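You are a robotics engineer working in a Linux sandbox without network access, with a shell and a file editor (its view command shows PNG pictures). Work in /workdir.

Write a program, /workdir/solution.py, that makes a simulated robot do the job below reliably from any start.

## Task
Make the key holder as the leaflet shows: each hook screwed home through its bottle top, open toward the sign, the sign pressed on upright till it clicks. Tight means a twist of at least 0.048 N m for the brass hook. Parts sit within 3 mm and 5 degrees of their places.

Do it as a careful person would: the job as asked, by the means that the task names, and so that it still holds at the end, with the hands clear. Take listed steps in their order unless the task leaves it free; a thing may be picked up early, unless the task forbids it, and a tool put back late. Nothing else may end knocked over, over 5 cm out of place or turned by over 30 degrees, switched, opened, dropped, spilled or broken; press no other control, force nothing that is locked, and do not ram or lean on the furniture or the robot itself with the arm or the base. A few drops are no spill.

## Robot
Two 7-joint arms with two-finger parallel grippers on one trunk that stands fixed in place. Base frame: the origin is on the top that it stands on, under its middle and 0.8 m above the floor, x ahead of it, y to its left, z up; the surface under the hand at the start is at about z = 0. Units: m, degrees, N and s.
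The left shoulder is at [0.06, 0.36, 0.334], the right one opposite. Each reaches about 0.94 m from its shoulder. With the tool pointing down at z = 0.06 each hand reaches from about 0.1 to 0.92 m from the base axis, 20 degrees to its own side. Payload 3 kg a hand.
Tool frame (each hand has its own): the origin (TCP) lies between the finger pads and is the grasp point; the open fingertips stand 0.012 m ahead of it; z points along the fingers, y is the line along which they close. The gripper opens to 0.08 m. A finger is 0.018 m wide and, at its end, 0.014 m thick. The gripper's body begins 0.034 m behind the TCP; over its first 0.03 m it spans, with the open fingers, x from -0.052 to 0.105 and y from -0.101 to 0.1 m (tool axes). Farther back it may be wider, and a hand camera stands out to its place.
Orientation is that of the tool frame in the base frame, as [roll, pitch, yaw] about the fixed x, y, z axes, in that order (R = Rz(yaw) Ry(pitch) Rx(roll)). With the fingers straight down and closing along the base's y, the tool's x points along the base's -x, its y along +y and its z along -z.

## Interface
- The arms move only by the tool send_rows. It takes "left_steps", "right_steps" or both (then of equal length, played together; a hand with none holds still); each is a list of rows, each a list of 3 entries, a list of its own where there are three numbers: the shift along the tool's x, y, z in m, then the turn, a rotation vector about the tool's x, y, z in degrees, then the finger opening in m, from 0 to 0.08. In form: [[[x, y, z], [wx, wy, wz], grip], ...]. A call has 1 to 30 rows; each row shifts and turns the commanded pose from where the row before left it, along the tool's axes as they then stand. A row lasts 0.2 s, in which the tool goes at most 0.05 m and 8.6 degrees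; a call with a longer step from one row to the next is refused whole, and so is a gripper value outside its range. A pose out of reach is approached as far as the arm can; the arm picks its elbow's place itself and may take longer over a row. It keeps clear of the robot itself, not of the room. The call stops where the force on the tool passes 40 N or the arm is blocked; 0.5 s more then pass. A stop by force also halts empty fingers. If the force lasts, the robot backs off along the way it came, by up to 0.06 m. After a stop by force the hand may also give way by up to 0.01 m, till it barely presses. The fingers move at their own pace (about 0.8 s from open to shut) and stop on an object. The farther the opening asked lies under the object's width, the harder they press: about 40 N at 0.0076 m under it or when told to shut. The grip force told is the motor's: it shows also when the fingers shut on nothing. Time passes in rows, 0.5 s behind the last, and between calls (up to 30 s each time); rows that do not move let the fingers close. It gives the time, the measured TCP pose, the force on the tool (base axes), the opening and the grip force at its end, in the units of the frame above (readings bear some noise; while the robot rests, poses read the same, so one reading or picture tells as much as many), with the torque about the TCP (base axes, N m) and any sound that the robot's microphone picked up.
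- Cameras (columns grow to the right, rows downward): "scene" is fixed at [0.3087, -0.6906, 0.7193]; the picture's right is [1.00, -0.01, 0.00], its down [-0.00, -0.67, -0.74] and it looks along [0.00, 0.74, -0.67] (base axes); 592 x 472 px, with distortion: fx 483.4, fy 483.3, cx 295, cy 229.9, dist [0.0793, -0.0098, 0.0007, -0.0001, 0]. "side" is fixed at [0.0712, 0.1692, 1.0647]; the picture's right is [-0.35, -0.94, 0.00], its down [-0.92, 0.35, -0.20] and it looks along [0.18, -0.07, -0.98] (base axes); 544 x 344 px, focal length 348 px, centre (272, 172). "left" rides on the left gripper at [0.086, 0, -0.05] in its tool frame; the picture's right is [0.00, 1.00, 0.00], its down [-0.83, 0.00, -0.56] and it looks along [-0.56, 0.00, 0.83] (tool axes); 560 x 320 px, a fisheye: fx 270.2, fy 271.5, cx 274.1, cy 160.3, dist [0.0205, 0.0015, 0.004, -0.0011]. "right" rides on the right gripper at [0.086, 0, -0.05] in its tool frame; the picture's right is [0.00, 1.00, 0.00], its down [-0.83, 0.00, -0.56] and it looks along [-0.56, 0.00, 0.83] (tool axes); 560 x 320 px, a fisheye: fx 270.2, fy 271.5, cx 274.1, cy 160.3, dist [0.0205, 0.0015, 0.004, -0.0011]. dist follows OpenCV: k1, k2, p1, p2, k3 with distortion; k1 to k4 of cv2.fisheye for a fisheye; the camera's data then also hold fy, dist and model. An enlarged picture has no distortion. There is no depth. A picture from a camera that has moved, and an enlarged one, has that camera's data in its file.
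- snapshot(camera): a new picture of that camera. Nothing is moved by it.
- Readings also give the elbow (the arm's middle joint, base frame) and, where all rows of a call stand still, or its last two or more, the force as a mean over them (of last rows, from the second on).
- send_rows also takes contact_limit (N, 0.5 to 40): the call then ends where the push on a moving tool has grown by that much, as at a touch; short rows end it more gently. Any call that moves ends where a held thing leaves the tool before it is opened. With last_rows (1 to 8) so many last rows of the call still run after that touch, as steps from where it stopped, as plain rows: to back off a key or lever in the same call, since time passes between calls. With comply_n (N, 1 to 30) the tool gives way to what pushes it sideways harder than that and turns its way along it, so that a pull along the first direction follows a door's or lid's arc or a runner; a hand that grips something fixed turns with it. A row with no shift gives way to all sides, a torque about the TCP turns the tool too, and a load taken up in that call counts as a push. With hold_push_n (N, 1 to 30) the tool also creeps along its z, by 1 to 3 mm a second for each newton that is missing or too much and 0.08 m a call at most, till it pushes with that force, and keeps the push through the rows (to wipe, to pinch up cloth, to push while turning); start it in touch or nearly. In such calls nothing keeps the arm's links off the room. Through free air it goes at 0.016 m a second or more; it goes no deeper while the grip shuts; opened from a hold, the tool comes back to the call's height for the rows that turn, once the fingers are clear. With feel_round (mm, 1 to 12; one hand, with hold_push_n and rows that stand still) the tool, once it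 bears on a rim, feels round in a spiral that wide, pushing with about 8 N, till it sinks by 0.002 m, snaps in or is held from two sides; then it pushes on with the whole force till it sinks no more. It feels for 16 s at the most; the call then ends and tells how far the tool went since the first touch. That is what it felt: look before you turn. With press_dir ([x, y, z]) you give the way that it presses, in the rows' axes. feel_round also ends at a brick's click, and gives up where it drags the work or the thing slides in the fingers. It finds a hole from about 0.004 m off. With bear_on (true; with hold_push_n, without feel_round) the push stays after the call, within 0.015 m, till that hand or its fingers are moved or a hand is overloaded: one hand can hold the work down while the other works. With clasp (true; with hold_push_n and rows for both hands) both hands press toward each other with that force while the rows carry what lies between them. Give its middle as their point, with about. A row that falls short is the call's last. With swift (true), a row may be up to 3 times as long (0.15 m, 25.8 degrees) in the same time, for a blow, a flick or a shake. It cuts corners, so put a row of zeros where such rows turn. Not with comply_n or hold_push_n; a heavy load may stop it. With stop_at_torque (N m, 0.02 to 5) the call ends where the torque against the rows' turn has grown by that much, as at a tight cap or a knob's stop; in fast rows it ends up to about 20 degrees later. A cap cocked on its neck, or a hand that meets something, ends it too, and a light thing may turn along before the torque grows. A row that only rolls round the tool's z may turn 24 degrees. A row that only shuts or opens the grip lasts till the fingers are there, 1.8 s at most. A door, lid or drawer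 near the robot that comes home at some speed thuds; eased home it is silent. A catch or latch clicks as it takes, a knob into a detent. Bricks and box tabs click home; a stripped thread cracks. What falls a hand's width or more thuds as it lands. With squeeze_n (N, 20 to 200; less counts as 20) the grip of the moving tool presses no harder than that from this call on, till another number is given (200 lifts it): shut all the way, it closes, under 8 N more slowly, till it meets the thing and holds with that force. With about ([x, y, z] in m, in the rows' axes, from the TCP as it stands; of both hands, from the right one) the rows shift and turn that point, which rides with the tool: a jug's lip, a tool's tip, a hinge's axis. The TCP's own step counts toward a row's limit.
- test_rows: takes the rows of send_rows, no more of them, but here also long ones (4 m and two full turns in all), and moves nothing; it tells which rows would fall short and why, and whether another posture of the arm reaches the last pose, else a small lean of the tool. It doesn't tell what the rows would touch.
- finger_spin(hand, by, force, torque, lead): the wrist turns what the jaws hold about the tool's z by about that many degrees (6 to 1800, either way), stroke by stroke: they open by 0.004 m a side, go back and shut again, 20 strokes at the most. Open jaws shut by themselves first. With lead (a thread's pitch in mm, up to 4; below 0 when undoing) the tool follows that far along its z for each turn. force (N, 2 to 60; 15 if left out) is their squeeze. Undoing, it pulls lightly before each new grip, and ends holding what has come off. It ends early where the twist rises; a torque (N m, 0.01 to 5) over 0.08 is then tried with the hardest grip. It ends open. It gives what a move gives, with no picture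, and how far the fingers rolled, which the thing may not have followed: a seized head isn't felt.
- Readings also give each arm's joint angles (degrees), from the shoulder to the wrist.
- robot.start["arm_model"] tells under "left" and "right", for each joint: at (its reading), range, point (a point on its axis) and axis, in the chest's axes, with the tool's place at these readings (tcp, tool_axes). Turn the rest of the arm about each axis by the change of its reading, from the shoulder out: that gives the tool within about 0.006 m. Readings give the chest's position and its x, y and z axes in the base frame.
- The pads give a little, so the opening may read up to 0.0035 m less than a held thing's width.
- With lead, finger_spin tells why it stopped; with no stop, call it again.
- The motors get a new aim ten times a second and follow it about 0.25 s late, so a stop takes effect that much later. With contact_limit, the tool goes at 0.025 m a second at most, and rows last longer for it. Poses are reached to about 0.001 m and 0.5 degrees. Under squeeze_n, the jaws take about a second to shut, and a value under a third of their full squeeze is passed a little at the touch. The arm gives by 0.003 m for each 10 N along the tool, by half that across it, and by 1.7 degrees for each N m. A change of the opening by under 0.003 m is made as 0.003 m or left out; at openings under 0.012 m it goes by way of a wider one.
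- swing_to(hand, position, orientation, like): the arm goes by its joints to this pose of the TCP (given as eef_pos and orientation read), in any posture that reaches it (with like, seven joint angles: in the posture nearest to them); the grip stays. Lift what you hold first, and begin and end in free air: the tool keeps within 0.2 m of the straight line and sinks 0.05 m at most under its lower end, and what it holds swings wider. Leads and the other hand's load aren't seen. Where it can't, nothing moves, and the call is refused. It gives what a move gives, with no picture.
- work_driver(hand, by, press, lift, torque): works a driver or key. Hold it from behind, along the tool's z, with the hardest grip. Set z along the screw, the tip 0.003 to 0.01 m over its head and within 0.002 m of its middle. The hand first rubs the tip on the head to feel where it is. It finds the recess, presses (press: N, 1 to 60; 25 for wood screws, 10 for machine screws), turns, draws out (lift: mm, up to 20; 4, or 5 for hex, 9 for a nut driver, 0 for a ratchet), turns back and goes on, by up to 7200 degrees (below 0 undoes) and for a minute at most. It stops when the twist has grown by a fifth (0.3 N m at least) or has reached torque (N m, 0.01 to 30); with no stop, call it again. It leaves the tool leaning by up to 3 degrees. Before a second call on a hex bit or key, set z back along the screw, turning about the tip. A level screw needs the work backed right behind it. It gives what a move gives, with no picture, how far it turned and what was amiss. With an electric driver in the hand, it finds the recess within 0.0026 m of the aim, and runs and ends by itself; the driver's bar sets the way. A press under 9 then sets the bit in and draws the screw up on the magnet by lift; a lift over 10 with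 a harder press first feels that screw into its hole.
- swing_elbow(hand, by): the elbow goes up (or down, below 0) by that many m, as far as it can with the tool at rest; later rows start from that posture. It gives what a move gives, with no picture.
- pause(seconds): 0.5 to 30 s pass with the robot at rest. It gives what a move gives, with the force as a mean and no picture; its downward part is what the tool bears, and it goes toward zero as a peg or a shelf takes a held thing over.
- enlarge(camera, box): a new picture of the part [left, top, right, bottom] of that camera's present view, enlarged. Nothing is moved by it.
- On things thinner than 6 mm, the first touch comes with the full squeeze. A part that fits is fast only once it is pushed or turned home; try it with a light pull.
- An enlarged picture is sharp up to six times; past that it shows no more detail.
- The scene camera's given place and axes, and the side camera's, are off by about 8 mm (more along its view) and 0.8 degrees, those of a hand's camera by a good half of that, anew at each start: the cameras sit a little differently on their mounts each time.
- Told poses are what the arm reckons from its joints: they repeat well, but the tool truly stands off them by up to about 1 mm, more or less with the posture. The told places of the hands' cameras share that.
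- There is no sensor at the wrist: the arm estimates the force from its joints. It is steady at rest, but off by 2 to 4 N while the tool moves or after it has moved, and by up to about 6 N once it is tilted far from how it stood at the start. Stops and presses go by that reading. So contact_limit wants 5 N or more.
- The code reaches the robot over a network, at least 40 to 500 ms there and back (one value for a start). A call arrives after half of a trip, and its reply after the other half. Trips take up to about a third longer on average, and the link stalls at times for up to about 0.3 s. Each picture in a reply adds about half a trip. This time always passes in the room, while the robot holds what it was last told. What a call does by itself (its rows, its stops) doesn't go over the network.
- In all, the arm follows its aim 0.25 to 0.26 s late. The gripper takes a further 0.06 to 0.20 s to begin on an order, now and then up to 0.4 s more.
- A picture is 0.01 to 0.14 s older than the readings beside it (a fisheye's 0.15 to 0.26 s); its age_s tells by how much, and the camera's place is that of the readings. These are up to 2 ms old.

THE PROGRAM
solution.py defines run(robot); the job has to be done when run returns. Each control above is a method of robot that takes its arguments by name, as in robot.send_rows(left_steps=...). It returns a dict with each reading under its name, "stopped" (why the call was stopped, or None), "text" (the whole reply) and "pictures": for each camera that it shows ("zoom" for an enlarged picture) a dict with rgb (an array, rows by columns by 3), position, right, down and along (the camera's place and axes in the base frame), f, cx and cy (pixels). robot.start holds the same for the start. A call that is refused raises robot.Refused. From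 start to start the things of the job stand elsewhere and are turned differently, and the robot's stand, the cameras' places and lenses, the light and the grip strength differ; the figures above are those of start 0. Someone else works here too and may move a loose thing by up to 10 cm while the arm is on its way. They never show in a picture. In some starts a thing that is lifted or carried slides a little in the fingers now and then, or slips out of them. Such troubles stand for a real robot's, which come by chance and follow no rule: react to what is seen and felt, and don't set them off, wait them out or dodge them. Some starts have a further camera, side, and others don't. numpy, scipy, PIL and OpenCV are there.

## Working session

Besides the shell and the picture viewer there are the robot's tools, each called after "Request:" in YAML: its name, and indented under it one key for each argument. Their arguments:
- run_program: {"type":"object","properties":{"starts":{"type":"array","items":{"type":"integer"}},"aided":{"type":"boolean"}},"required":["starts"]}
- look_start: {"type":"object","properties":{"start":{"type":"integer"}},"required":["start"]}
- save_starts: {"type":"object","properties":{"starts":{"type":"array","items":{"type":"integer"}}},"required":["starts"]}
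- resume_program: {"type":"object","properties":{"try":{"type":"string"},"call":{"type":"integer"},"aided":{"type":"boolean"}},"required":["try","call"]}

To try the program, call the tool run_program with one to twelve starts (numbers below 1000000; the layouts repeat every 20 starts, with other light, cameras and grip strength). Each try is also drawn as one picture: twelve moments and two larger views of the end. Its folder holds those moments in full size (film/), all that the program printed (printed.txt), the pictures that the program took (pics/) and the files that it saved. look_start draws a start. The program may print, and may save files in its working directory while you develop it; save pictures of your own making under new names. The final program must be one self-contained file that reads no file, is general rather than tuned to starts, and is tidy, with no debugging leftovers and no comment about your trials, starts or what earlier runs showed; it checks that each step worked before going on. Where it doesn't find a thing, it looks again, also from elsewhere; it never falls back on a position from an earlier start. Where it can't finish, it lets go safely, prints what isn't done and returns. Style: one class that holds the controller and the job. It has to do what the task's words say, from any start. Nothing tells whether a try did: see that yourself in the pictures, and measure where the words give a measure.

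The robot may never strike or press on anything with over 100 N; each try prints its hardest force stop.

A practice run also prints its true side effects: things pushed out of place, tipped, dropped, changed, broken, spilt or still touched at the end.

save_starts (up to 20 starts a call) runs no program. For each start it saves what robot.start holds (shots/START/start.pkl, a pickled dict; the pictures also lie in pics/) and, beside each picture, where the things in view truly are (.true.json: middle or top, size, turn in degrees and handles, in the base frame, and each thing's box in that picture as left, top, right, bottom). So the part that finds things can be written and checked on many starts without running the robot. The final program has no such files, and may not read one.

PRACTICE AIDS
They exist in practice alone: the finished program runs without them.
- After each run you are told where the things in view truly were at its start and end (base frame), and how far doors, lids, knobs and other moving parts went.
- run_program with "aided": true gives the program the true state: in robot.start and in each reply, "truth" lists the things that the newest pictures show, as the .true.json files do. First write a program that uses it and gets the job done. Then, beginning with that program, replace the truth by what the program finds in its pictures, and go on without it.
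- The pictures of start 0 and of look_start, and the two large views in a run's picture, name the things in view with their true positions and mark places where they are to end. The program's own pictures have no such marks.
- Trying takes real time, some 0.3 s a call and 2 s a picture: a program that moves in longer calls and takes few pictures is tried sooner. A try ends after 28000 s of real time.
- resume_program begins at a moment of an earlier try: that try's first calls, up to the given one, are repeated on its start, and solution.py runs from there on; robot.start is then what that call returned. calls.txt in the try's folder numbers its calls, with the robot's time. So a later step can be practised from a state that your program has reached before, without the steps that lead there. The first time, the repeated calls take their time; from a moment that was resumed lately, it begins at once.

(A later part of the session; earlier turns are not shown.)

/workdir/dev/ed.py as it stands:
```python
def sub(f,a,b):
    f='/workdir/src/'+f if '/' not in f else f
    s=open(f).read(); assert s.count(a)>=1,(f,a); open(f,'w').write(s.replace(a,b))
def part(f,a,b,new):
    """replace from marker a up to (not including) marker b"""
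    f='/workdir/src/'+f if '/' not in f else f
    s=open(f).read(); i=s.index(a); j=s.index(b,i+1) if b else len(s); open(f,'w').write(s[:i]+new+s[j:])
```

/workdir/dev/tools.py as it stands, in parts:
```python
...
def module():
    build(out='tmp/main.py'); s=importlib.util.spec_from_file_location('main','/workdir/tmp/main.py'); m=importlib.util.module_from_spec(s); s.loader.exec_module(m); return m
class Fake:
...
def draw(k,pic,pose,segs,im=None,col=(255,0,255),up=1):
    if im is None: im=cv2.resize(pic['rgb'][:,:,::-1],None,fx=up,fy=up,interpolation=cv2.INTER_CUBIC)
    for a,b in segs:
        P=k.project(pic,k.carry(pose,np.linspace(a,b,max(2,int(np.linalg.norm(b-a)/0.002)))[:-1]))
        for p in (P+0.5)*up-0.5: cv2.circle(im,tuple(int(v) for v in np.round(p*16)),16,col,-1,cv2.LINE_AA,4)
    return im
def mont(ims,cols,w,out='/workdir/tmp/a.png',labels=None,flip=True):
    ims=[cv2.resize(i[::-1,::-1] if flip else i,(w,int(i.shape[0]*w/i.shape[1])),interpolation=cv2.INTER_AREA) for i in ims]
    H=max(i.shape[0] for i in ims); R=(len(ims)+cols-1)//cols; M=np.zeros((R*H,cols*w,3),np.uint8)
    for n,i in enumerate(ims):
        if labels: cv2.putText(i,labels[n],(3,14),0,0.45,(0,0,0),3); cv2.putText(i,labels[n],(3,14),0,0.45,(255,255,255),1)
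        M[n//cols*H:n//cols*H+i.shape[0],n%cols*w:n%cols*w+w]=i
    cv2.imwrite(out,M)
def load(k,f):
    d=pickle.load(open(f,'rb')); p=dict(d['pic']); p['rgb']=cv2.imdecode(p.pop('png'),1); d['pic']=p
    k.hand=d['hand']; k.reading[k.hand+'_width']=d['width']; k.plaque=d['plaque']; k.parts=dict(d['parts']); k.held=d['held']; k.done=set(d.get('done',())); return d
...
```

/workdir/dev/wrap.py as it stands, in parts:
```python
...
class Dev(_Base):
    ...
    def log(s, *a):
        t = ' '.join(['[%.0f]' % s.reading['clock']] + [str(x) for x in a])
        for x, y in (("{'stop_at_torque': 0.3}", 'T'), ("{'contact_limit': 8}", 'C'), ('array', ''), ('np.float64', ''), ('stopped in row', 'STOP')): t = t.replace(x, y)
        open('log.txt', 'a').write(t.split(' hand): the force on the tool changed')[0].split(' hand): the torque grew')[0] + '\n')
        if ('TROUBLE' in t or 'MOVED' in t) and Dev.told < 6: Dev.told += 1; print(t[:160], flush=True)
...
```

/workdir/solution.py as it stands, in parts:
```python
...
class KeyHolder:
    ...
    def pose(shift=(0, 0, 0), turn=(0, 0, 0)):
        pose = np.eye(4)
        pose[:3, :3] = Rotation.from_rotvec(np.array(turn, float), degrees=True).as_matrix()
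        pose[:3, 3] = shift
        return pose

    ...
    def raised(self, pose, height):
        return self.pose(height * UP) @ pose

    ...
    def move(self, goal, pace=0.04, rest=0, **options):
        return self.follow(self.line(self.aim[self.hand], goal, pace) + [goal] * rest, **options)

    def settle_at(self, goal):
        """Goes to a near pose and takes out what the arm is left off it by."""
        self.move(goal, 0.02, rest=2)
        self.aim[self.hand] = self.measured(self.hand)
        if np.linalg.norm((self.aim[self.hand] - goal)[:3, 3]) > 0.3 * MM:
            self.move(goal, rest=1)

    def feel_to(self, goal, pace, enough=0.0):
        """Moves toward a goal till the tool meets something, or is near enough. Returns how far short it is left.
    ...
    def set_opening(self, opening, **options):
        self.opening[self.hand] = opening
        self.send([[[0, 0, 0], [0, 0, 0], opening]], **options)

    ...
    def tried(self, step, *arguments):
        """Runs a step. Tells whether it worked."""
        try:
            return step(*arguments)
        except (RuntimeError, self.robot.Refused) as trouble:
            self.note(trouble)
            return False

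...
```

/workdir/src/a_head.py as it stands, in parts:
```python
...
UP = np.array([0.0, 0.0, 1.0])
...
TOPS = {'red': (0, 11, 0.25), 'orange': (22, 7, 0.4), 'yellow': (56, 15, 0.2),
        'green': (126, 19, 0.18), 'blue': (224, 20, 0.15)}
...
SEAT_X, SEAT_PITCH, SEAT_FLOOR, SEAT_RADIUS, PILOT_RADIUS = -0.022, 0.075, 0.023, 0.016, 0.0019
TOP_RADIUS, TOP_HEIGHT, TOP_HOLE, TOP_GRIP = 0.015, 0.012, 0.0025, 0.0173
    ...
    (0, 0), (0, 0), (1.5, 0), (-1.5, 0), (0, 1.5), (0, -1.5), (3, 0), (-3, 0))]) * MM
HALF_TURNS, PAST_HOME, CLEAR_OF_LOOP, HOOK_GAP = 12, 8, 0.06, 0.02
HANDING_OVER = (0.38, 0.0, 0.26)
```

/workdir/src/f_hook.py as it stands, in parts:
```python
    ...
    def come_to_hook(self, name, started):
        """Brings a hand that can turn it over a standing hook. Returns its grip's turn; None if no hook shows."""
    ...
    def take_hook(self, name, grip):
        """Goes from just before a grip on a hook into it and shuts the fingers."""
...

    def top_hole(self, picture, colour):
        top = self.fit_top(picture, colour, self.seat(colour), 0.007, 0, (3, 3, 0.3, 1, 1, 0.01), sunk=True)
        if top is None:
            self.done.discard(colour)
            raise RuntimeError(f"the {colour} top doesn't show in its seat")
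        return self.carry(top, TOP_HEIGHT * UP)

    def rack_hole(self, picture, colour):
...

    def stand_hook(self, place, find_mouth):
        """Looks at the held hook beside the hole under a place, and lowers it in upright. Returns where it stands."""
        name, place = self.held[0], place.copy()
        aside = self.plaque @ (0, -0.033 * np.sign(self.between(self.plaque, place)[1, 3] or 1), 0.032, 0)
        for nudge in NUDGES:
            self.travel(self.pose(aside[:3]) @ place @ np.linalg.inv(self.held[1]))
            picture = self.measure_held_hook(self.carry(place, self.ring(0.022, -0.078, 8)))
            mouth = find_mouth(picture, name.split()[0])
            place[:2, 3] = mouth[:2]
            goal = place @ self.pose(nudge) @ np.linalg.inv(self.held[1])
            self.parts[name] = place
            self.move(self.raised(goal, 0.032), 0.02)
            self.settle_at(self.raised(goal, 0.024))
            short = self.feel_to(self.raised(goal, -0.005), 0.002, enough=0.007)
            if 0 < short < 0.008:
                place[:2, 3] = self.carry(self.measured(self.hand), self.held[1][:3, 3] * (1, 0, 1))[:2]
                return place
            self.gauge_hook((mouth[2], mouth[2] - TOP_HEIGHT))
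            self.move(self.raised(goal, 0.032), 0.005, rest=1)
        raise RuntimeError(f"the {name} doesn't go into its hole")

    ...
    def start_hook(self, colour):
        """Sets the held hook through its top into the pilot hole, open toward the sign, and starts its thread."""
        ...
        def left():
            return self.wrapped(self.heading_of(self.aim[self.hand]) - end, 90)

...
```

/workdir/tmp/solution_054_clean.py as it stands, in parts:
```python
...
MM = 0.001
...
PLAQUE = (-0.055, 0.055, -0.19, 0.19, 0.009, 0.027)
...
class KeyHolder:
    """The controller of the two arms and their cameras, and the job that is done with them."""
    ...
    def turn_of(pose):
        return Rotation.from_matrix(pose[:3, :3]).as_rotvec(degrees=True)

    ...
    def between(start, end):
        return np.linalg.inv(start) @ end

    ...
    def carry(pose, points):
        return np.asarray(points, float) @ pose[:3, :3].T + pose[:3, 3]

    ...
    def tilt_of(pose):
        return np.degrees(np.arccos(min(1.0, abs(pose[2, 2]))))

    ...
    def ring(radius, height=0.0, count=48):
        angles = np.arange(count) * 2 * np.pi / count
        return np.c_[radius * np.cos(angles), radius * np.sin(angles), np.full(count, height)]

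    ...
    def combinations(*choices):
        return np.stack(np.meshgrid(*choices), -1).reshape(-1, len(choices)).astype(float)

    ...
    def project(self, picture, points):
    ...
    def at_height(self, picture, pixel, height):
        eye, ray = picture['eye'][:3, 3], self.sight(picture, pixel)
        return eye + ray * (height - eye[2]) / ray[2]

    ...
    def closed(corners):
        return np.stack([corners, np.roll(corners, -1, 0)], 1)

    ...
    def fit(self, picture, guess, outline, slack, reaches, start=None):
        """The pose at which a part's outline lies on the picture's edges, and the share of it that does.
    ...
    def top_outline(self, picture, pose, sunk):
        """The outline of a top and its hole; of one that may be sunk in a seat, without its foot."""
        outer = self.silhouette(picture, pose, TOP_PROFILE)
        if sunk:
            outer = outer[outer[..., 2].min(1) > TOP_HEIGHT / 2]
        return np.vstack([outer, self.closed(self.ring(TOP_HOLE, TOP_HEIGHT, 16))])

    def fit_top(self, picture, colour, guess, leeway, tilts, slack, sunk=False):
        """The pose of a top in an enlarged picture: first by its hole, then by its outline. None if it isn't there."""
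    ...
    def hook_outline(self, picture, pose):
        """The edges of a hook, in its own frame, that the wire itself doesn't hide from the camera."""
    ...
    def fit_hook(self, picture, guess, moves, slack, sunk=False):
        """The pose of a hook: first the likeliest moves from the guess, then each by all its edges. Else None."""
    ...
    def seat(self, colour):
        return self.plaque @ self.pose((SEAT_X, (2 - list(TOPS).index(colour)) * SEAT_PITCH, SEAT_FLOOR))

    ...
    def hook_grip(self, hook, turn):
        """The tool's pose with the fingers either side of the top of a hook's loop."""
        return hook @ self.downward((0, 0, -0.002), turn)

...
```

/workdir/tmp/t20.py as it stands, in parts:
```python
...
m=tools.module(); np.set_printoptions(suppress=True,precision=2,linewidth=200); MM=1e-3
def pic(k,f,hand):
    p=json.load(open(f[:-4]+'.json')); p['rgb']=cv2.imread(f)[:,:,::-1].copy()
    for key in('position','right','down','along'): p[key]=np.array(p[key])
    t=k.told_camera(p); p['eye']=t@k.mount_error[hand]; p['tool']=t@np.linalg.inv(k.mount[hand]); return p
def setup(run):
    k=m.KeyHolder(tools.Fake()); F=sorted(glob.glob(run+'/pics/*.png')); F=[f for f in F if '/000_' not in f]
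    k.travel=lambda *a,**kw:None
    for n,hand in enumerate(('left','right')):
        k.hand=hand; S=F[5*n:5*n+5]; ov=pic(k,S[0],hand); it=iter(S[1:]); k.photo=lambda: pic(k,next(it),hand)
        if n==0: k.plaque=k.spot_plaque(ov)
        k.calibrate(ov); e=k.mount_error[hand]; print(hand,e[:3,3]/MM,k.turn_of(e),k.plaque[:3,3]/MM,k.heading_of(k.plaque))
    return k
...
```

```bash
cd /workdir; cmp solution.py tmp/solution_054_clean.py && echo same; cat tmp/m.sh; for s in 177 169 173; do echo "== $s"; grep -v "send_rows\|test_rows" runs/055_start$s/calls.txt | awk '{printf "%s:%s ", $1, substr($4,1,3)}' | fold -w 220; echo; done; head -3 runs/055_start177/calls.txt
```

```text
same
#!/bin/bash
# usage: m.sh dir cols width names...
D=$1; C=$2; W=$3; shift 3
python3 - "$D" "$C" "$W" "$@" <<'P'
import sys,cv2,numpy as np,glob
D,C,W=sys.argv[1],int(sys.argv[2]),int(sys.argv[3]); ims=[]
for n in sys.argv[4:]:
  for f in sorted(glob.glob(f'{D}/{n}.png')):
    i=cv2.imread(f)
    if 'scene' not in f and 'film' not in f and '_side' not in f and 'dbg' not in f: i=i[::-1,::-1].copy()
    if W: i=cv2.resize(i,(W,int(i.shape[0]*W/i.shape[1])),interpolation=cv2.INTER_AREA)
    cv2.putText(i,f.split('/')[-1][:-4] if '*' not in D else f.split('/')[1][4:],(4,16),0,0.55,(255,0,255),2); ims.append(i)
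H=max(i.shape[0] for i in ims); Wd=max(i.shape[1] for i in ims); R=(len(ims)+C-1)//C
M=np.zeros((R*H,C*Wd,3),np.uint8)
for k,i in enumerate(ims): M[k//C*H:k//C*H+i.shape[0],k%C*Wd:k%C*Wd+i.shape[1]]=i
cv2.imwrite('/workdir/tmp/a.png',M)
P
== 177
6:sna 8:sna 10:sna 12:sna 14:sna 17:sna 19:sna 21:sna 23:sna 25:sna 28:sna 29:enl 39:enl 46:sna 47:enl 50:sna 51:enl 61:enl 68:sna 69:enl 72:sna 73:enl 83:enl 90:sna 91:enl 94:sna 95:enl 111:sna 112:enl 121:enl 128:sna 1
29:enl 133:sna 134:enl 150:sna 151:enl 161:enl 168:sna 169:enl 173:sna 176:sna 191:sna 201:sna 202:enl 209:sna 224:enl 231:enl 277:enl 280:enl 287:enl 332:enl 335:enl 342:enl 350:enl 395:enl 399:enl 406:enl 452:enl 455:e
nl 462:enl 469:enl 477:enl 480:enl 488:sna 489:enl 492:sna 493:enl 507:sna 508:enl 518:enl 525:sna 526:enl 529:enl 536:enl 586:enl 
== 169
6:sna 8:sna 10:sna 12:sna 14:sna 17:sna 19:sna 21:sna 23:sna 25:sna 28:sna 29:enl 32:sna 33:enl 48:sna 49:enl 59:enl 66:sna 67:enl 70:sna 71:enl 81:enl 87:sna 88:enl 91:sna 92:enl 102:enl 109:sna 110:enl 114:sna 115:enl 
125:enl 132:sna 133:enl 136:sna 137:enl 147:enl 153:sna 154:enl 158:sna 161:sna 173:sna 176:sna 179:sna 194:sna 204:sna 205:enl 212:sna 223:enl 230:enl 276:enl 279:enl 286:enl 331:enl 334:enl 341:enl 387:enl 391:enl 398:
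enl 444:enl 447:enl 454:enl 500:enl 
== 173
6:sna 8:sna 10:sna 12:sna 14:sna 17:sna 19:sna 21:sna 23:sna 25:sna 28:sna 29:enl 39:enl 46:sna 47:enl 50:sna 51:enl 66:sna 67:enl 77:enl 84:sna 85:enl 89:sna 90:enl 105:sna 106:enl 115:enl 122:sna 123:enl 126:sna 127:en
l 137:enl 144:sna 145:enl 154:sna 155:enl 165:enl 172:sna 173:enl 176:sna 179:sna 189:sna 190:enl 197:sna 208:enl 215:enl 223:enl 270:enl 273:enl 280:enl 326:enl 329:enl 336:enl 344:enl 352:enl 400:enl 403:enl 409:enl 45
5:enl 459:enl 466:enl 474:enl 520:enl 
1 1.2 s send_rows
2 5.0 s send_rows
3 6.3 s send_rows
```

```bash
cd /workdir && ls runs/055_start177/pics | grep png | tail -16 | tr '\n' ' '; P=($(ls runs/055_start177/pics | grep png | tail -13 | head -6 | sed 's/.png//')); echo; echo ${P[@]}; bash tmp/m.sh runs/055_start177/pics 3 520 ${P[@]}; sed -n 460,482p runs/055_start177/calls.txt | tr '\n' ';'
```

```text
516_zoom.png 524_zoom.png 532_zoom.png 535_zoom.png 543_left.png 544_zoom.png 547_left.png 548_zoom.png 563_left.png 564_zoom.png 574_zoom.png 581_left.png 582_zoom.png 585_zoom.png 592_zoom.png 645_zoom.png 
535_zoom 543_left 544_zoom 547_left 548_zoom 563_left
460 967.4 s send_rows;461 969.4 s send_rows;462 969.5 s enlarge;463 971.6 s send_rows;464 972.8 s send_rows;465 976.2 s send_rows;466 977.5 s send_rows;467 979.5 s send_rows;468 981.1 s send_rows;469 981.2 s enlarge;470 983.4 s send_rows;471 984.6 s send_rows;472 985.5 s send_rows;473 988.7 s send_rows;474 990.0 s send_rows;475 992.0 s send_rows;476 993.6 s send_rows;477 993.6 s enlarge;478 994.9 s test_rows;479 997.1 s send_rows;480 997.2 s enlarge;481 999.1 s send_rows;482 1000.3 s send_rows;
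```

View /workdir/tmp/a.png

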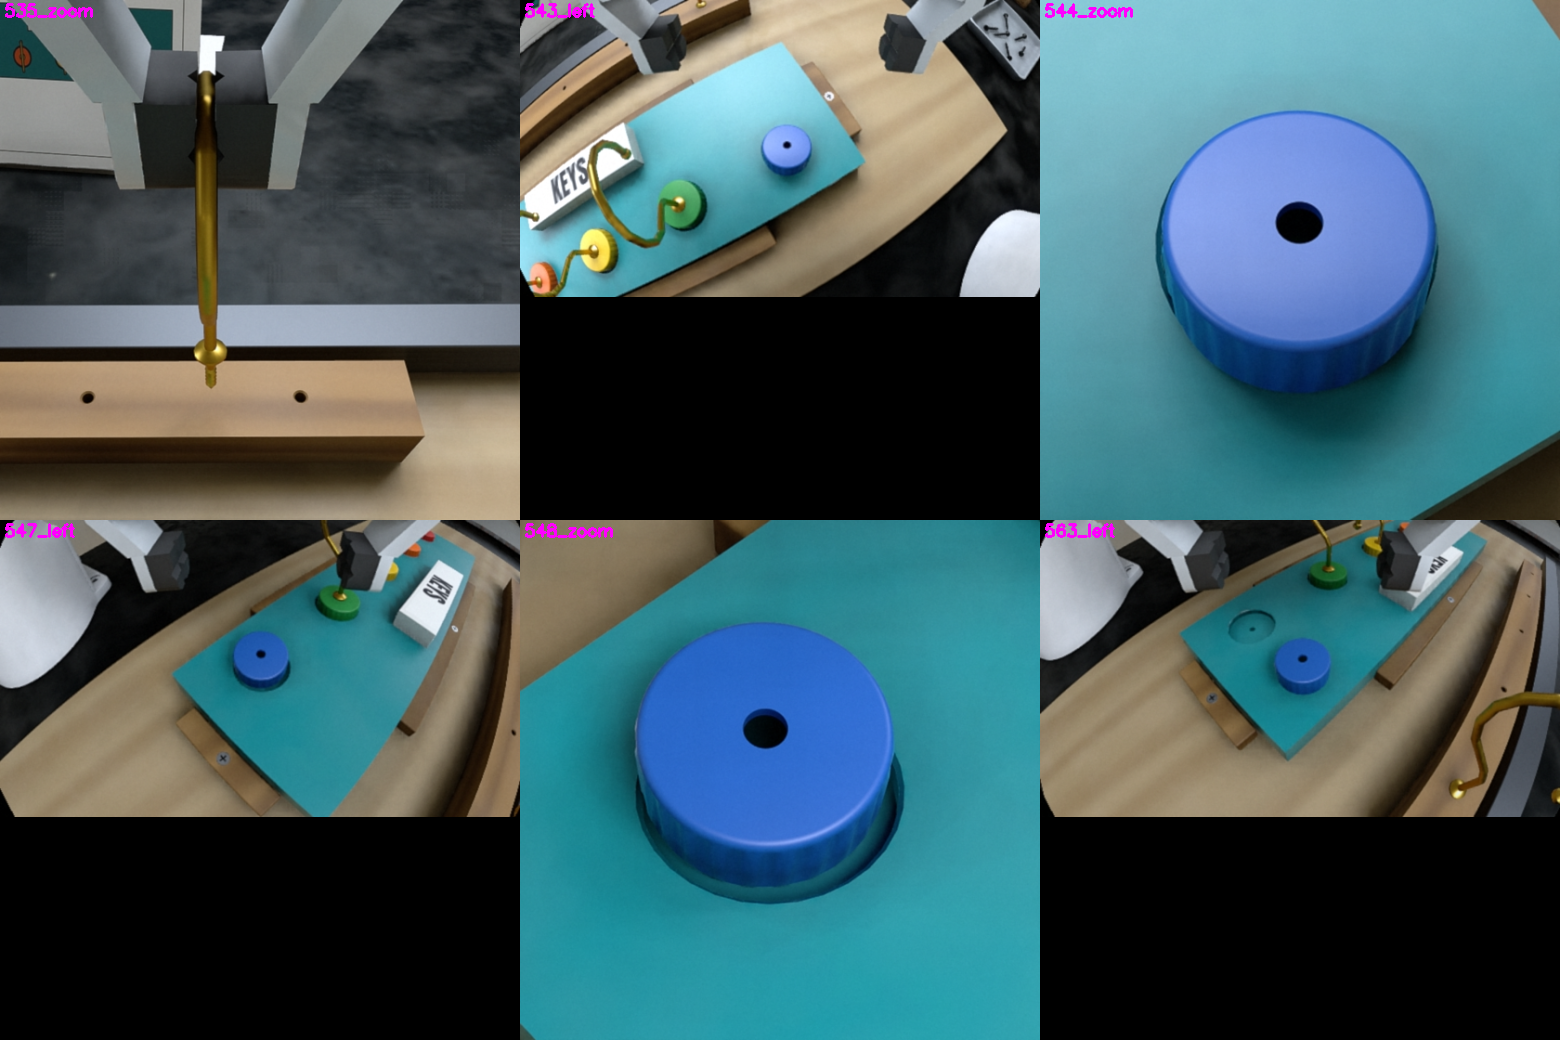

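```bash
cd /workdir && cat > tmp/t32.py <<'E'
import sys; sys.path.insert(0,'/workdir/tmp')
from t20 import *
run,hand,colour,turn=sys.argv[1:5]; k=setup(run); k.hand=hand; k.reading[hand+'_width']=0.0033
in_hand=np.linalg.inv(k.hook_grip(np.eye(4),int(turn))); ims=[]
for n in sys.argv[5:]:
    p=pic(k,f'{run}/pics/{n}_zoom.png',hand)
    moves=k.combinations(0,0,range(-9,4,3),np.arange(-5,5.1,0.5),np.arange(-18,18.1,0.6),0)
    hook=k.fit_hook(p,p['tool']@in_hand,moves,(2,0.7,2,2,6,1.5))
    top=k.fit_top(p,colour,k.seat(colour),0.007,0,(3,3,0.3,1,1,0.01),sunk=True)
    ih=k.between(p['tool'],hook); tip=k.carry(hook,m.HOOK_TIP); before=k.carry(p['tool']@in_hand,m.HOOK_TIP)
    print(n,'tool',p['tool'][:3,3]/MM,'tilt %.1f'%k.tilt_of(p['tool']),'in hand',ih[:3,3]/MM,k.turn_of(k.between(in_hand,ih)),'tip',k.carry(ih,m.HOOK_TIP)/MM,'shift',(k.at_height(p,k.project(p,tip),before[2])-tip)/MM,'top',None if top is None else top[:3,3]/MM,'seat',k.seat(colour)[:3,3]/MM)
    im=tools.draw(k,p,hook,k.hook_outline(p,hook),up=2)
    if top is not None: im=tools.draw(k,p,top,k.top_outline(p,top,True),im=im,up=2)
    ims.append(im)
tools.mont(ims,len(ims),640)
E
python3 tmp/t32.py runs/055_start177 left blue 180 516 524 532
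```

```text
left [-0.1   1.22  8.67] [-0.53 -0.27 -0.  ] [295.83 -89.73  -0.08] -0.024549707409398668
right [-1.26 -1.94  5.91] [ 0.13 -0.37  0.18] [295.19 -89.56   0.16] -0.2431356603364058
516 tool [ 273.29 -204.67  142.06] tilt 0.2 in hand [ 0.94  0.04 -2.38] [-1.03 -0.64 -0.15] tip [-0.13 -1.71 94.4 ] shift [ 0.24 -0.   -0.4 ] top [ 274.79 -238.1    23.24] seat [ 272.56 -239.47   23.16]
524 tool [ 275.47 -204.42  141.62] tilt 1.5 in hand [ 0.81 -0.08 -2.32] [-0.55  0.01 -0.37] tip [ 0.83 -1.   94.47] shift [ 0.18  0.   -0.32] top [ 273.67 -238.43   23.26] seat [ 272.56 -239.47   23.16]
532 tool [ 274.99 -204.92  141.42] tilt 0.8 in hand [ 0.8  -0.14 -2.56] [-0.23  0.61 -0.5 ] tip [ 1.83 -0.54 94.24] shift [ 0.32  0.01 -0.57] top None seat [ 272.56 -239.47   23.16]
```

View /workdir/tmp/a.png

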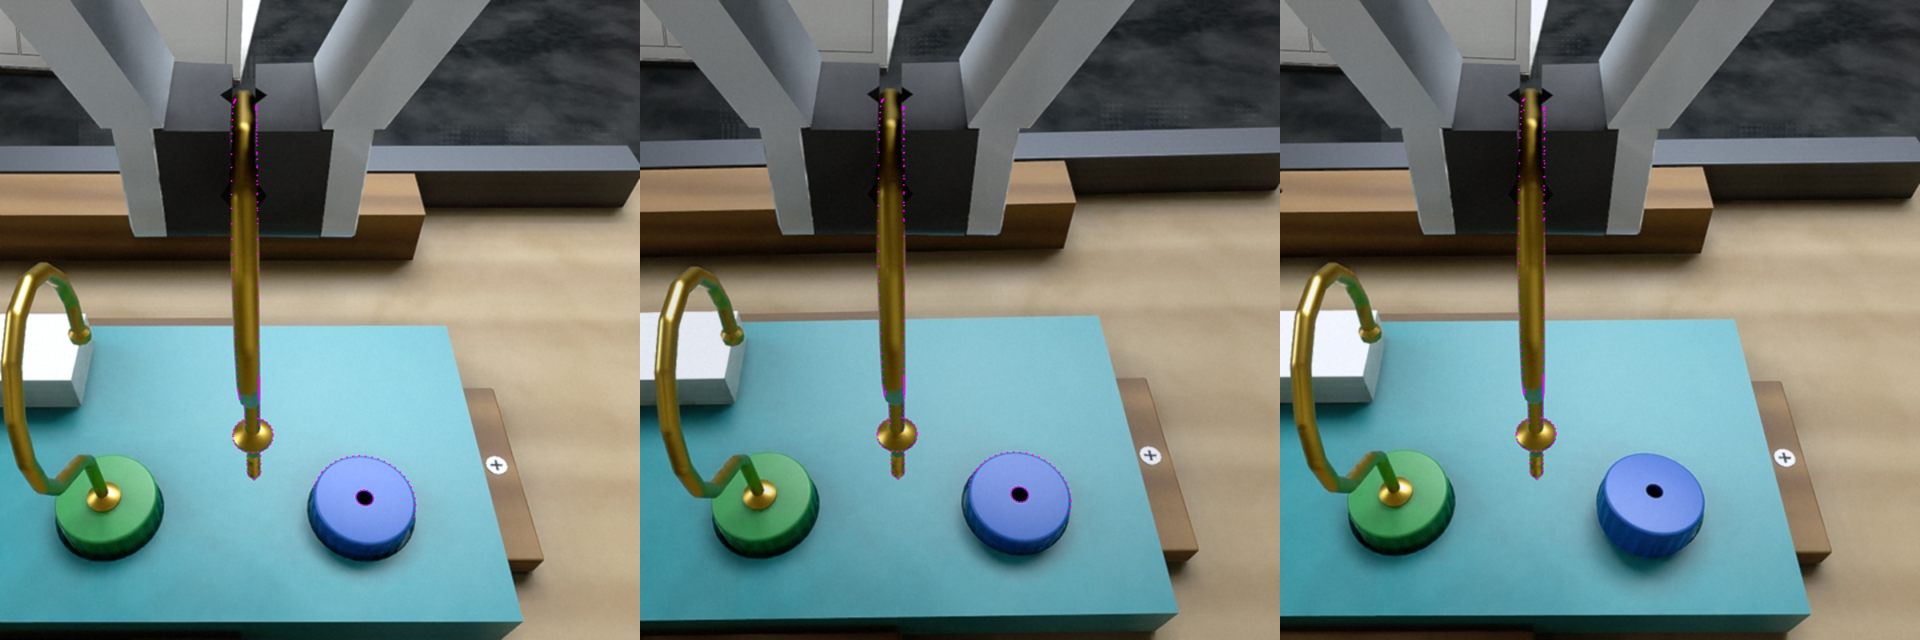

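```bash
cd /workdir && cat > tmp/t33.py <<'E'
import sys; sys.path.insert(0,'/workdir/dev')
import tools,glob,pickle,numpy as np,cv2
m=tools.module(); np.set_printoptions(suppress=True,precision=1,linewidth=200); MM=1e-3
k=m.KeyHolder(tools.Fake()); ims=[]; lab=[]; R=[]
def rim(p,colour,top):
    guess=k.seat(colour); guess[:2,3]=top[:2,3]
    pieces=k.closed(k.ring(m.SEAT_RADIUS,m.PLAQUE[5]-m.SEAT_FLOOR))
    toward=k.carry(np.linalg.inv(guess),p['eye'][:3,3])[:2]
    pieces=pieces[pieces.mean(1)[:,:2]@toward>0.3*m.SEAT_RADIUS*np.linalg.norm(toward)]
    return *k.fit(p,guess,lambda pose:pieces,(1,1,0.05,0.05,0.05,0.01),(1.3,0.9,0.6,0.4)),pieces
for f in sorted(glob.glob('runs/05[23]*/d*_top.pkl')):
    d=tools.load(k,f)
    if not d['held'] or 'hook' not in d['held'][0] or d['res'] is None: continue
    p=d['pic']; top=d['res']; c=d['colour']; s,share,pieces=rim(p,c,top)
    T=[t for t in d['truth'] if 'plaque' in t['name']]
    print(f[5:-8],d['hand'][0],c.ljust(6),'rim-top',(s-top)[:2,3]/MM,'rim-cal',(s-k.seat(c))[:2,3]/MM,'top-cal',(top-k.seat(c))[:2,3]/MM,'share %.2f'%share)
    im=tools.draw(k,p,s,pieces,up=3); u=(k.project(p,top[:3,3]+[0,0,0.006])*3).astype(int); im=im[max(0,u[1]-200):u[1]+200,max(0,u[0]-200):u[0]+200]
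    ims.append(cv2.resize(im,(400,400))); lab.append(f[5:-8])
tools.mont(ims[-32:],8,240,labels=lab[-32:])
E
python3 tmp/t33.py
```

```text
052_start113/d053 r red    rim-top [-0.3 -0.3] rim-cal [-1.6 -0.5] top-cal [-1.3 -0.2] share 1.00
052_start113/d057 r orange rim-top [-0.2  0.7] rim-cal [-0.7 -0.9] top-cal [-0.5 -1.6] share 0.90
052_start113/d061 r yellow rim-top [-0.6  0.4] rim-cal [-0.3 -1.4] top-cal [ 0.3 -1.8] share 0.90
052_start113/d065 r green  rim-top [-0.4  0.6] rim-cal [-0. -2.] top-cal [ 0.4 -2.5] share 1.00
052_start113/d069 l blue   rim-top [ 0.8 -0.3] rim-cal [ 1.4 -0.1] top-cal [0.6 0.2] share 1.00
052_start154/d047 r red    rim-top [0.  0.7] rim-cal [-0.3  0.1] top-cal [-0.3 -0.6] share 0.97
052_start154/d051 r orange rim-top [0.3 0.3] rim-cal [-1.3 -0.4] top-cal [-1.6 -0.7] share 0.92
052_start154/d055 r yellow rim-top [ 0.3 -0.2] rim-cal [-1.  -1.7] top-cal [-1.3 -1.5] share 0.97
052_start154/d059 r green  rim-top [-0.3  0.2] rim-cal [-1.3 -1.8] top-cal [-1.1 -2. ] share 1.00
052_start154/d063 l blue   rim-top [0.2 0. ] rim-cal [-0.  -1.7] top-cal [-0.2 -1.8] share 1.00
052_start154/d065 l blue   rim-top [ 0.8 -0.1] rim-cal [-0.2 -1.8] top-cal [-1.  -1.7] share 1.00
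052_start154/d067 l blue   rim-top [ 0.9 -0.1] rim-cal [-0.2 -1.7] top-cal [-1.1 -1.7] share 1.00
052_start154/d069 l blue   rim-top [ 0.8 -0.2] rim-cal [ 0.  -1.8] top-cal [-0.8 -1.6] share 1.00
052_start154/d071 l blue   rim-top [ 0.8 -0.4] rim-cal [-0.2 -1.5] top-cal [-1.  -1.1] share 1.00
052_start154/d073 l blue   rim-top [ 0.7 -0.5] rim-cal [-0.2 -1.8] top-cal [-0.9 -1.4] share 1.00
052_start154/d075 l blue   rim-top [ 0.8 -0.2] rim-cal [ 0.1 -1.6] top-cal [-0.7 -1.4] share 1.00
052_start158/d051 r red    rim-top [-0.   0.1] rim-cal [-0.5  0.1] top-cal [-0.5 -0. ] share 0.95
052_start158/d055 r orange rim-top [-0.4  0.3] rim-cal [-0.8  0.5] top-cal [-0.4  0.2] share 0.87
052_start158/d059 r yellow rim-top [-0.7  0.3] rim-cal [-0.8  0.1] top-cal [-0.1 -0.2] share 0.89
052_start158/d061 r yellow rim-top [-0.8  0.3] rim-cal [-1.   0.3] top-cal [-0.2 -0. ] share 0.92
052_start158/d065 r green  rim-top [-0.3  0.5] rim-cal [-1.3 -0.3] top-cal [-1.  -0.8] share 0.97
052_start158/d069 r blue   rim-top [-0.5 -0.5] rim-cal [-2.  -0.2] top-cal [-1.5  0.2] share 1.00
053_start113/d047 r red    rim-top [0.2 0.6] rim-cal [-1.6 -0.6] top-cal [-1.8 -1.2] share 0.90
053_start113/d051 r orange rim-top [-0.5  0.6] rim-cal [-0.5 -0.8] top-cal [-0.  -1.5] share 0.92
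053_start113/d053 r orange rim-top [-0.8  0.6] rim-cal [-0.4 -0.9] top-cal [ 0.4 -1.4] share 0.88
053_start113/d057 r yellow rim-top [-0.5  0.2] rim-cal [ 0.4 -0.6] top-cal [ 1.  -0.8] share 1.00
053_start113/d061 r green  rim-top [-0.5 -0.2] rim-cal [ 0.5 -0.7] top-cal [ 1.  -0.6] share 1.00
053_start113/d065 l blue   rim-top [-0.3  0.1] rim-cal [1.7 0.3] top-cal [2.  0.2] share 1.00
053_start122/d053 r red    rim-top [-0.4  0. ] rim-cal [0.2 0.4] top-cal [0.6 0.4] share 0.92
053_start122/d057 r orange rim-top [-0.4  0.4] rim-cal [-0.5 -0. ] top-cal [-0.  -0.4] share 0.88
053_start122/d061 r yellow rim-top [-0.5  0.6] rim-cal [-0.6 -0.4] top-cal [-0.1 -1. ] share 0.90
053_start122/d065 l green  rim-top [ 0.3 -0.1] rim-cal [-0.9 -0. ] top-cal [-1.2  0.1] share 1.00
053_start122/d069 l blue   rim-top [-0.  -0.7] rim-cal [-0.4 -0.3] top-cal [-0.4  0.4] share 1.00
053_start137/d053 r red    rim-top [-1.  -0.3] rim-cal [-0.2  0.2] top-cal [0.8 0.6] share 0.97
053_start137/d057 r orange rim-top [-0.7 -0.1] rim-cal [-0.9  0.2] top-cal [-0.2  0.3] share 0.97
053_start137/d061 r yellow rim-top [-0.7  0.1] rim-cal [-1.1 -0.5] top-cal [-0.4 -0.6] share 0.95
053_start137/d065 l green  rim-top [-0.3  0.2] rim-cal [-1.   1.4] top-cal [-0.7  1.2] share 1.00
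053_start137/d069 l blue   rim-top [-0.3  0.3] rim-cal [-0.9  1. ] top-cal [-0.6  0.7] share 1.00
053_start149/d047 r red    rim-top [0.2 0. ] rim-cal [-0.7  0.1] top-cal [-0.9  0.1] share 1.00
053_start149/d051 r orange rim-top [-0.1 -0.1] rim-cal [-0.4 -1.1] top-cal [-0.3 -1. ] share 0.95
053_start149/d055 r yellow rim-top [-0.6 -0.2] rim-cal [ 0.4 -0.5] top-cal [ 1.  -0.3] share 0.95
053_start149/d059 l green  rim-top [-0.7 -0.2] rim-cal [2.1 0.2] top-cal [2.7 0.4] share 1.00
053_start149/d063 l blue   rim-top [-0.2 -0.2] rim-cal [2.9 0.3] top-cal [3.2 0.5] share 1.00
053_start154/d043 r red    rim-top [-0.5  0.7] rim-cal [-0. -1.] top-cal [ 0.5 -1.6] share 0.93
053_start154/d047 r orange rim-top [-0.2  0.6] rim-cal [-0.7 -0.8] top-cal [-0.5 -1.4] share 0.92
053_start154/d051 r yellow rim-top [-0.   0.5] rim-cal [-1.1 -1. ] top-cal [-1.1 -1.5] share 0.95
053_start154/d055 r green  rim-top [-0.3  0.4] rim-cal [-1.  -1.6] top-cal [-0.7 -2. ] share 1.00
053_start154/d059 l blue   rim-top [ 0.2 -0.5] rim-cal [ 0.2 -1.1] top-cal [-0.  -0.6] share 1.00
053_start156/d049 r red    rim-top [-0.4  0.2] rim-cal [1.2 0.5] top-cal [1.6 0.4] share 0.97
053_start156/d053 r orange rim-top [0.2 0.4] rim-cal [0.4 0.5] top-cal [0.2 0.1] share 0.87
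053_start156/d057 r yellow rim-top [-0.6 -0.4] rim-cal [-1.1  0.4] top-cal [-0.4  0.8] share 0.95
053_start156/d061 r green  rim-top [0.2 0.6] rim-cal [-1.5 -0.7] top-cal [-1.7 -1.3] share 1.00
053_start156/d065 l blue   rim-top [-0.2  0.2] rim-cal [-1.3 -0.4] top-cal [-1.1 -0.6] share 1.00
```

View /workdir/tmp/a.png

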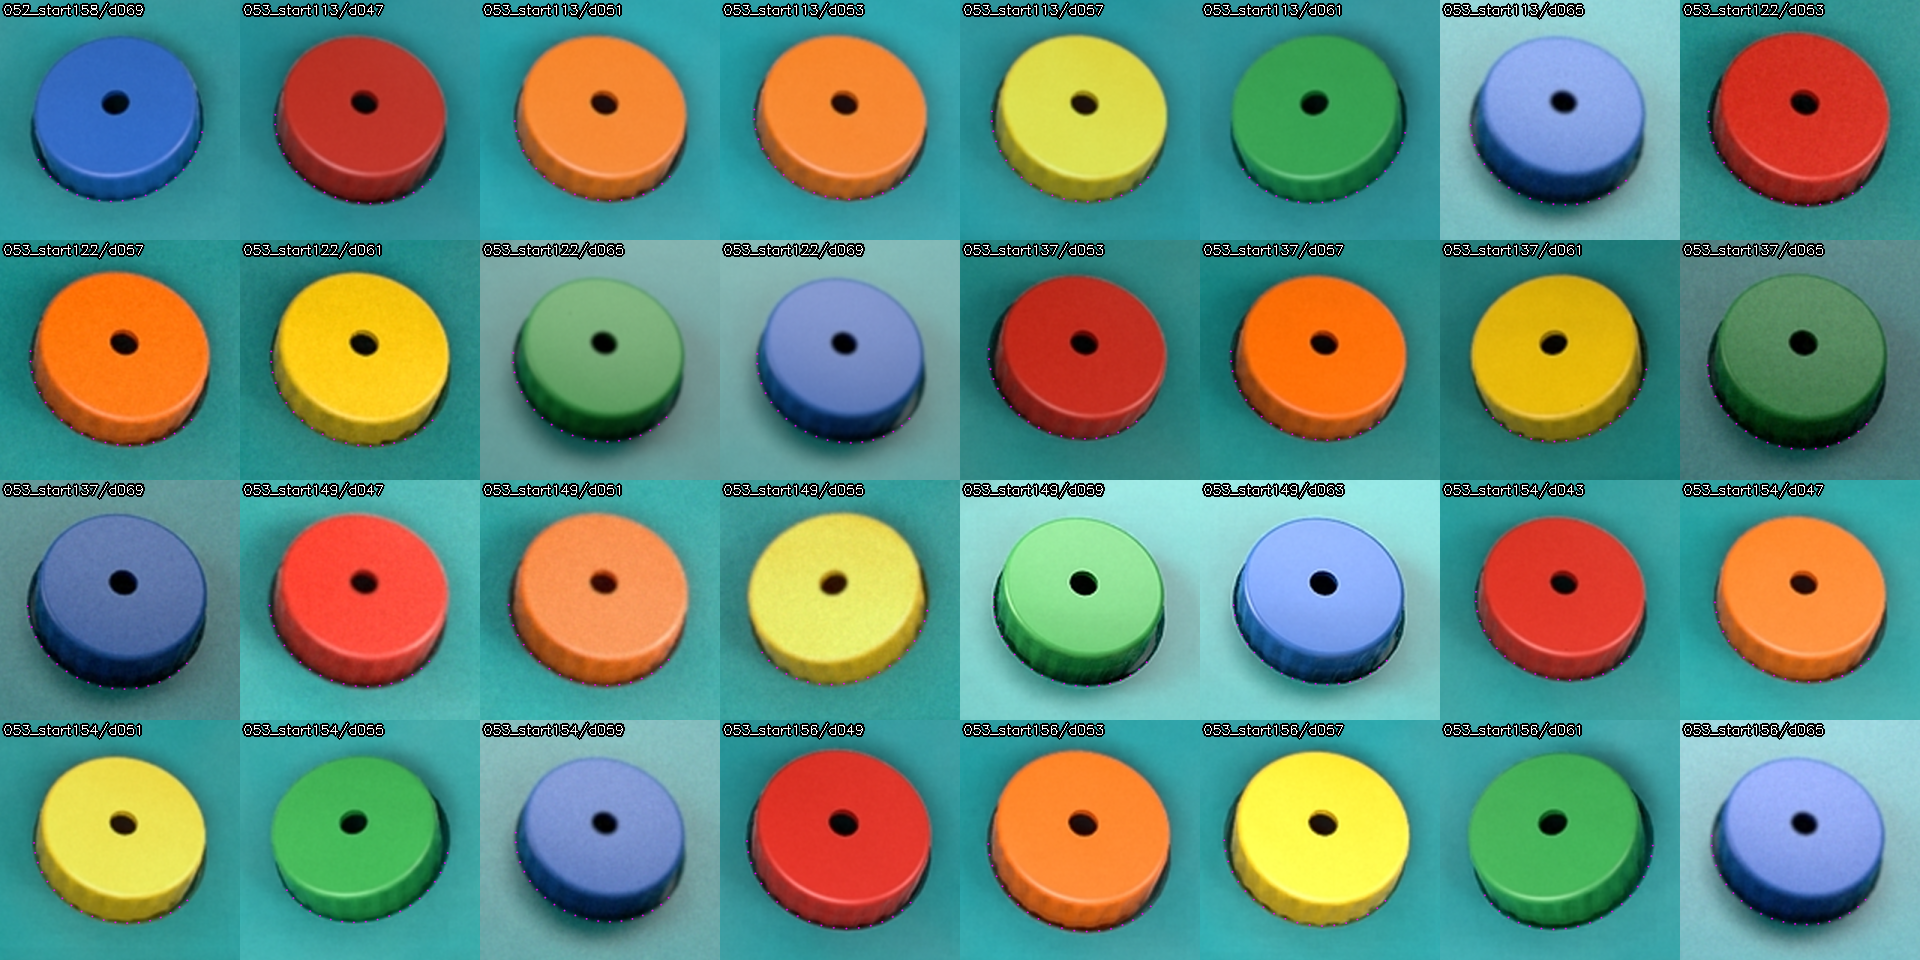

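```bash
cd /workdir && cp -r src tmp/src_bak_0530 && python3 - <<'E'
import sys; sys.path.insert(0,'dev')
from ed import sub
f='src/f_hook.py'
sub(f,"""    def top_hole(self, picture, colour):
""","""    def top_hole(self, picture, colour):
        \"\"\"The point of a top's face that lies over the pilot hole, told by the near part of the seat's rim.\"\"\"
""")
sub(f,"""        return self.carry(top, TOP_HEIGHT * UP)
""","""        guess = self.pose((*top[:2, 3], self.seat(colour)[2, 3]))
        rim = self.closed(self.ring(SEAT_RADIUS, PLAQUE[5] - SEAT_FLOOR))
        toward = (picture['eye'] - guess)[:2, 3]
        near = rim[rim.mean(1)[:, :2] @ toward > 0.3 * SEAT_RADIUS * np.linalg.norm(toward)]
        seat, share = self.fit(picture, guess, lambda pose: near, (1, 1, 0.05, 0.05, 0.05, 0.01), (1.3, 0.9, 0.6, 0.4))
        return self.carry(seat if share > 0.7 else top, TOP_HEIGHT * UP)
""")
sub(f,"""    def stand_hook(self, place, find_mouth):
""","""    def dip_hook(self, goal):
        \"\"\"Lowers the held hook till the hand is at a goal. Tells whether it went in so far, and came to bear there.

        A tip that catches beside the hole under a top is tried a little to each side without leaving the top.
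        \"\"\"
        for aside, height in zip(DIPS, (0.024, *[0.0095] * len(DIPS))):
            self.settle_at(self.pose(aside + height * UP) @ goal)
            short = self.feel_to(self.pose(aside - 0.005 * UP) @ goal, 0.002, enough=0.007)
            if not 0.008 <= short < 0.016:
                break
        return 0 < short < 0.008

    def stand_hook(self, place, find_mouth):
""")
sub(f,"""            self.settle_at(self.raised(goal, 0.024))
            short = self.feel_to(self.raised(goal, -0.005), 0.002, enough=0.007)
            if 0 < short < 0.008:
""","""            if self.dip_hook(goal):
""")
sub('src/a_head.py',"""HALF_TURNS, PAST""","""DIPS = np.array([(x, y, 0) for x, y in ((0, 0), (-1.3, 0), (1.3, 0), (0, -1.3), (0, 1.3))]) * MM
HALF_TURNS, PAST""")
E
cat > tmp/s_aim.py <<'E'
VERBOSE=0; HOOKS=list(TOPS)
def SCRIPT(k):
    real=k.top_hole
    for colour,off in OFFS.items():
        name=colour+' hook'; k.log('== aim',colour,off); left=[np.r_[off,0]*MM]
        def wrong(p,c): return real(p,c)+(left.pop() if left else 0)
        def go():
            turn=k.come_to_hook(name,False); grip=k.hook_grip(k.parts[name],turn); k.take_hook(name,grip); k.move(k.raised(grip,0.04),0.005)
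            k.top_hole=wrong; k.start_hook(colour); k.set_opening(0.04); k.move(k.raised(k.aim[k.hand],0.035),0.02); return True
        k.log('== ->',k.tried(go))
    k.tried(k.park)
E
python3 dev/tools.py "OFFS={'red':(1.8,0),'orange':(-2.1,0),'yellow':(0,2.0),'green':(1.3,-1.4),'blue':(-2.0,0)}
$(cat tmp/s_aim.py)" 053_start154 174; python3 -c "import ast;ast.parse(open('solution.py').read())"
```

```text
(no output)
```

Request:
resume_program:
  try: "053_start154"
  call: 174
  aided: true

```text
start 154: the program ran to its end; ended at 424 s after 95 calls; force stops 0; side effects: none; picture: runs/056_start154/film.png
truly, at the start (base frame, m): drilled red top middle [0.314, 0.247, 0.015], turned 92.0 degrees; drilled orange top middle [0.366, 0.261, 0.015], turned 14.0 degrees; drilled yellow top middle [0.219, 0.26, 0.015], turned -45.0 degrees; drilled green top middle [0.191, 0.034, 0.015], turned 48.0 degrees; drilled blue top middle [0.384, 0.367, 0.012], turned 80.0 degrees; brass hook middle [0.425, 0.16, 0.061], turned -90.0 degrees; brass hook middle [0.425, 0.085, 0.061], turned -90.0 degrees; brass hook middle [0.425, 0.01, 0.061], turned -90.0 degrees; brass hook middle [0.425, -0.065, 0.061], turned -90.0 degrees; brass hook middle [0.425, -0.14, 0.061], turned -90.0 degrees; white sign middle [0.398, -0.322, 0.016], turned 69.0 degrees; key holder leaflet middle [0.694, 0.173, 0.133], turned -73.0 degrees; key holder board middle [0.33, 0.01, 0.017], turned -90.0 degrees; silver top board middle [0.36, 0.645, 0.024], turned -89.0 degrees; teal plaque middle [0.295, 0.01, 0.022], turned -90.0 degrees
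truly, at the end (base frame, m): drilled red top middle [0.273, 0.161, 0.029], turned 92.0 degrees; drilled orange top middle [0.273, 0.085, 0.029], turned 13.0 degrees; drilled yellow top middle [0.273, 0.01, 0.029], turned -59.0 degrees; drilled green top middle [0.274, -0.064, 0.029], turned 47.0 degrees; drilled blue top middle [0.274, -0.139, 0.029], turned -10.0 degrees; brass hook middle [0.272, 0.16, 0.066], turned 83.0 degrees; brass hook middle [0.273, 0.085, 0.066], turned 82.0 degrees; brass hook middle [0.273, 0.01, 0.066], turned 82.0 degrees; brass hook middle [0.273, -0.065, 0.066], turned 82.0 degrees; brass hook middle [0.274, -0.14, 0.066], turned 82.0 degrees; white sign middle [0.327, 0.011, 0.034], turned -90.0 degrees; bit holder middle [0.57, -0.551, 0.189], turned to 0.0 degrees (shut 0.0, open 360.0); direction switch middle [0.483, -0.509, 0.16], slid to 0.0 (shut 0.0, open 0.008); cordless screwdriver middle [0.488, -0.507, 0.13], turned -28.0 degrees; silver top board middle [0.36, 0.645, 0.024], turned -89.0 degrees; battery pack middle [0.487, -0.507, 0.03], turned -28.0 degrees
truly, parts that move: bit holder turns from 0 (shut) to 360 (open) degrees: 0 at the start, 0 to 0 on the way, 0 at the end; direction switch slides from 0 (shut) to 8 (open) mm: 0 at the start, 0 to 0 on the way, 0 at the end
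[402]   MOVED blue [ 0.273 -0.14   0.029] [ 0.272 -0.14   0.033] 14
[405]   MOVED blue [ 0.272 -0.14   0.033] [ 0.273 -0.14   0.029] 2
```

```bash
cd /workdir; D=$(ls -d runs/* | tail -1); echo $D; grep "==\|in hand\|MISS\| C at\|MOVED\|TROUBLE" $D/log.txt | grep -v " 5 C at \[42" | sed 's/ w 0.*//' | cut -c1-130
```

```text
runs/056_start154
[242] == aim red (1.8, 0)
[259]   in hand: was [ 0.2  0.1 94.3] now [-1.2  0.4 94.3] loop [ 0.1  0.7 -2.5]
[266]     r 15 C at [274.7 160.6 115.4] off [ 0.3  0.5 10.7] F [-0.4, 0.3, 0.1]
[268]     r 6 C at [273.9 159.8 110.1] off [-0.5 -0.3  5.4] F [-0.5, -0.9, 1.6]
[275] == -> True
[275] == aim orange (-2.1, 0)
[291]   in hand: was [-0.2  0.  95.6] now [-1.7 -0.1 95.6] loop [ 0.4  1.  -1.2]
[299]     r 15 C at [271.5  84.9 111.5] off [ 1.4 -0.5  5.5] F [-0.4, 0.7, 2.2]
[308] == -> True
[308] == aim yellow (0, 2.0)
[324]   in hand: was [ 0.6  0.1 94.9] now [-0.5  0.4 94.9] loop [ 0.   0.9 -1.9]
[332]     r 15 C at [271.9  10.8 111.1] off [ 0.3 -1.3  5.8] F [-1.4, 1.0, -0.4]
[340] == -> True
[340] == aim green (1.3, -1.4)
[356]   in hand: was [-0.   0.1 95.2] now [-1.1  0.  95.2] loop [-0.3  0.8 -1.6]
[363]     r 15 C at [273.9 -65.  116.6] off [ 0.4  0.1 11. ] F [-0.7, 1.7, 0.9]
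[365]     r 6 C at [273.7 -64.9 111.2] off [0.2 0.2 5.6] F [-1.2, 0.6, 1.5]
[372] == -> True
[372] == aim blue (-2.0, 0)
[388]     l 5 C at [ 425.5 -140.5  105.9] off [-0.6 -0.3  0.4] F [-3.0, -1.3, 1.2]
[393]   in hand: was [-0.2 -0.8 95.1] now [-0.8 -0.6 95.1] loop [-0.8 -0.5 -1.7]
[400]     l 15 C at [ 271.9 -140.2  116.3] off [ 0.2 -0.6 10.9] F [-1.7, -0.2, 3.4]
[401]     l 6 C at [ 272.  -140.7  116.3] off [ 0.3 -1.1 10.9] F [-1.0, 0.9, 2.5]
[402]   MOVED blue [ 0.273 -0.14   0.029] [ 0.272 -0.14   0.033] 14
[405]     l 8 C at [ 269.9 -139.7  116. ] off [-0.5 -0.1 10.6] F [-1.6, -0.3, 2.3]
[405]   MOVED blue [ 0.272 -0.14   0.033] [ 0.273 -0.14   0.029] 2
[406]     l 6 C at [ 269.9 -139.6  116. ] off [-0.5 -0.  10.6] F [-1.4, -0.3, 2.1]
[410]     l 8 C at [ 272.5 -140.1  110.6] off [-0.5 -0.5  5.2] F [-2.1, 0.5, 1.9]
[418] == -> True
```

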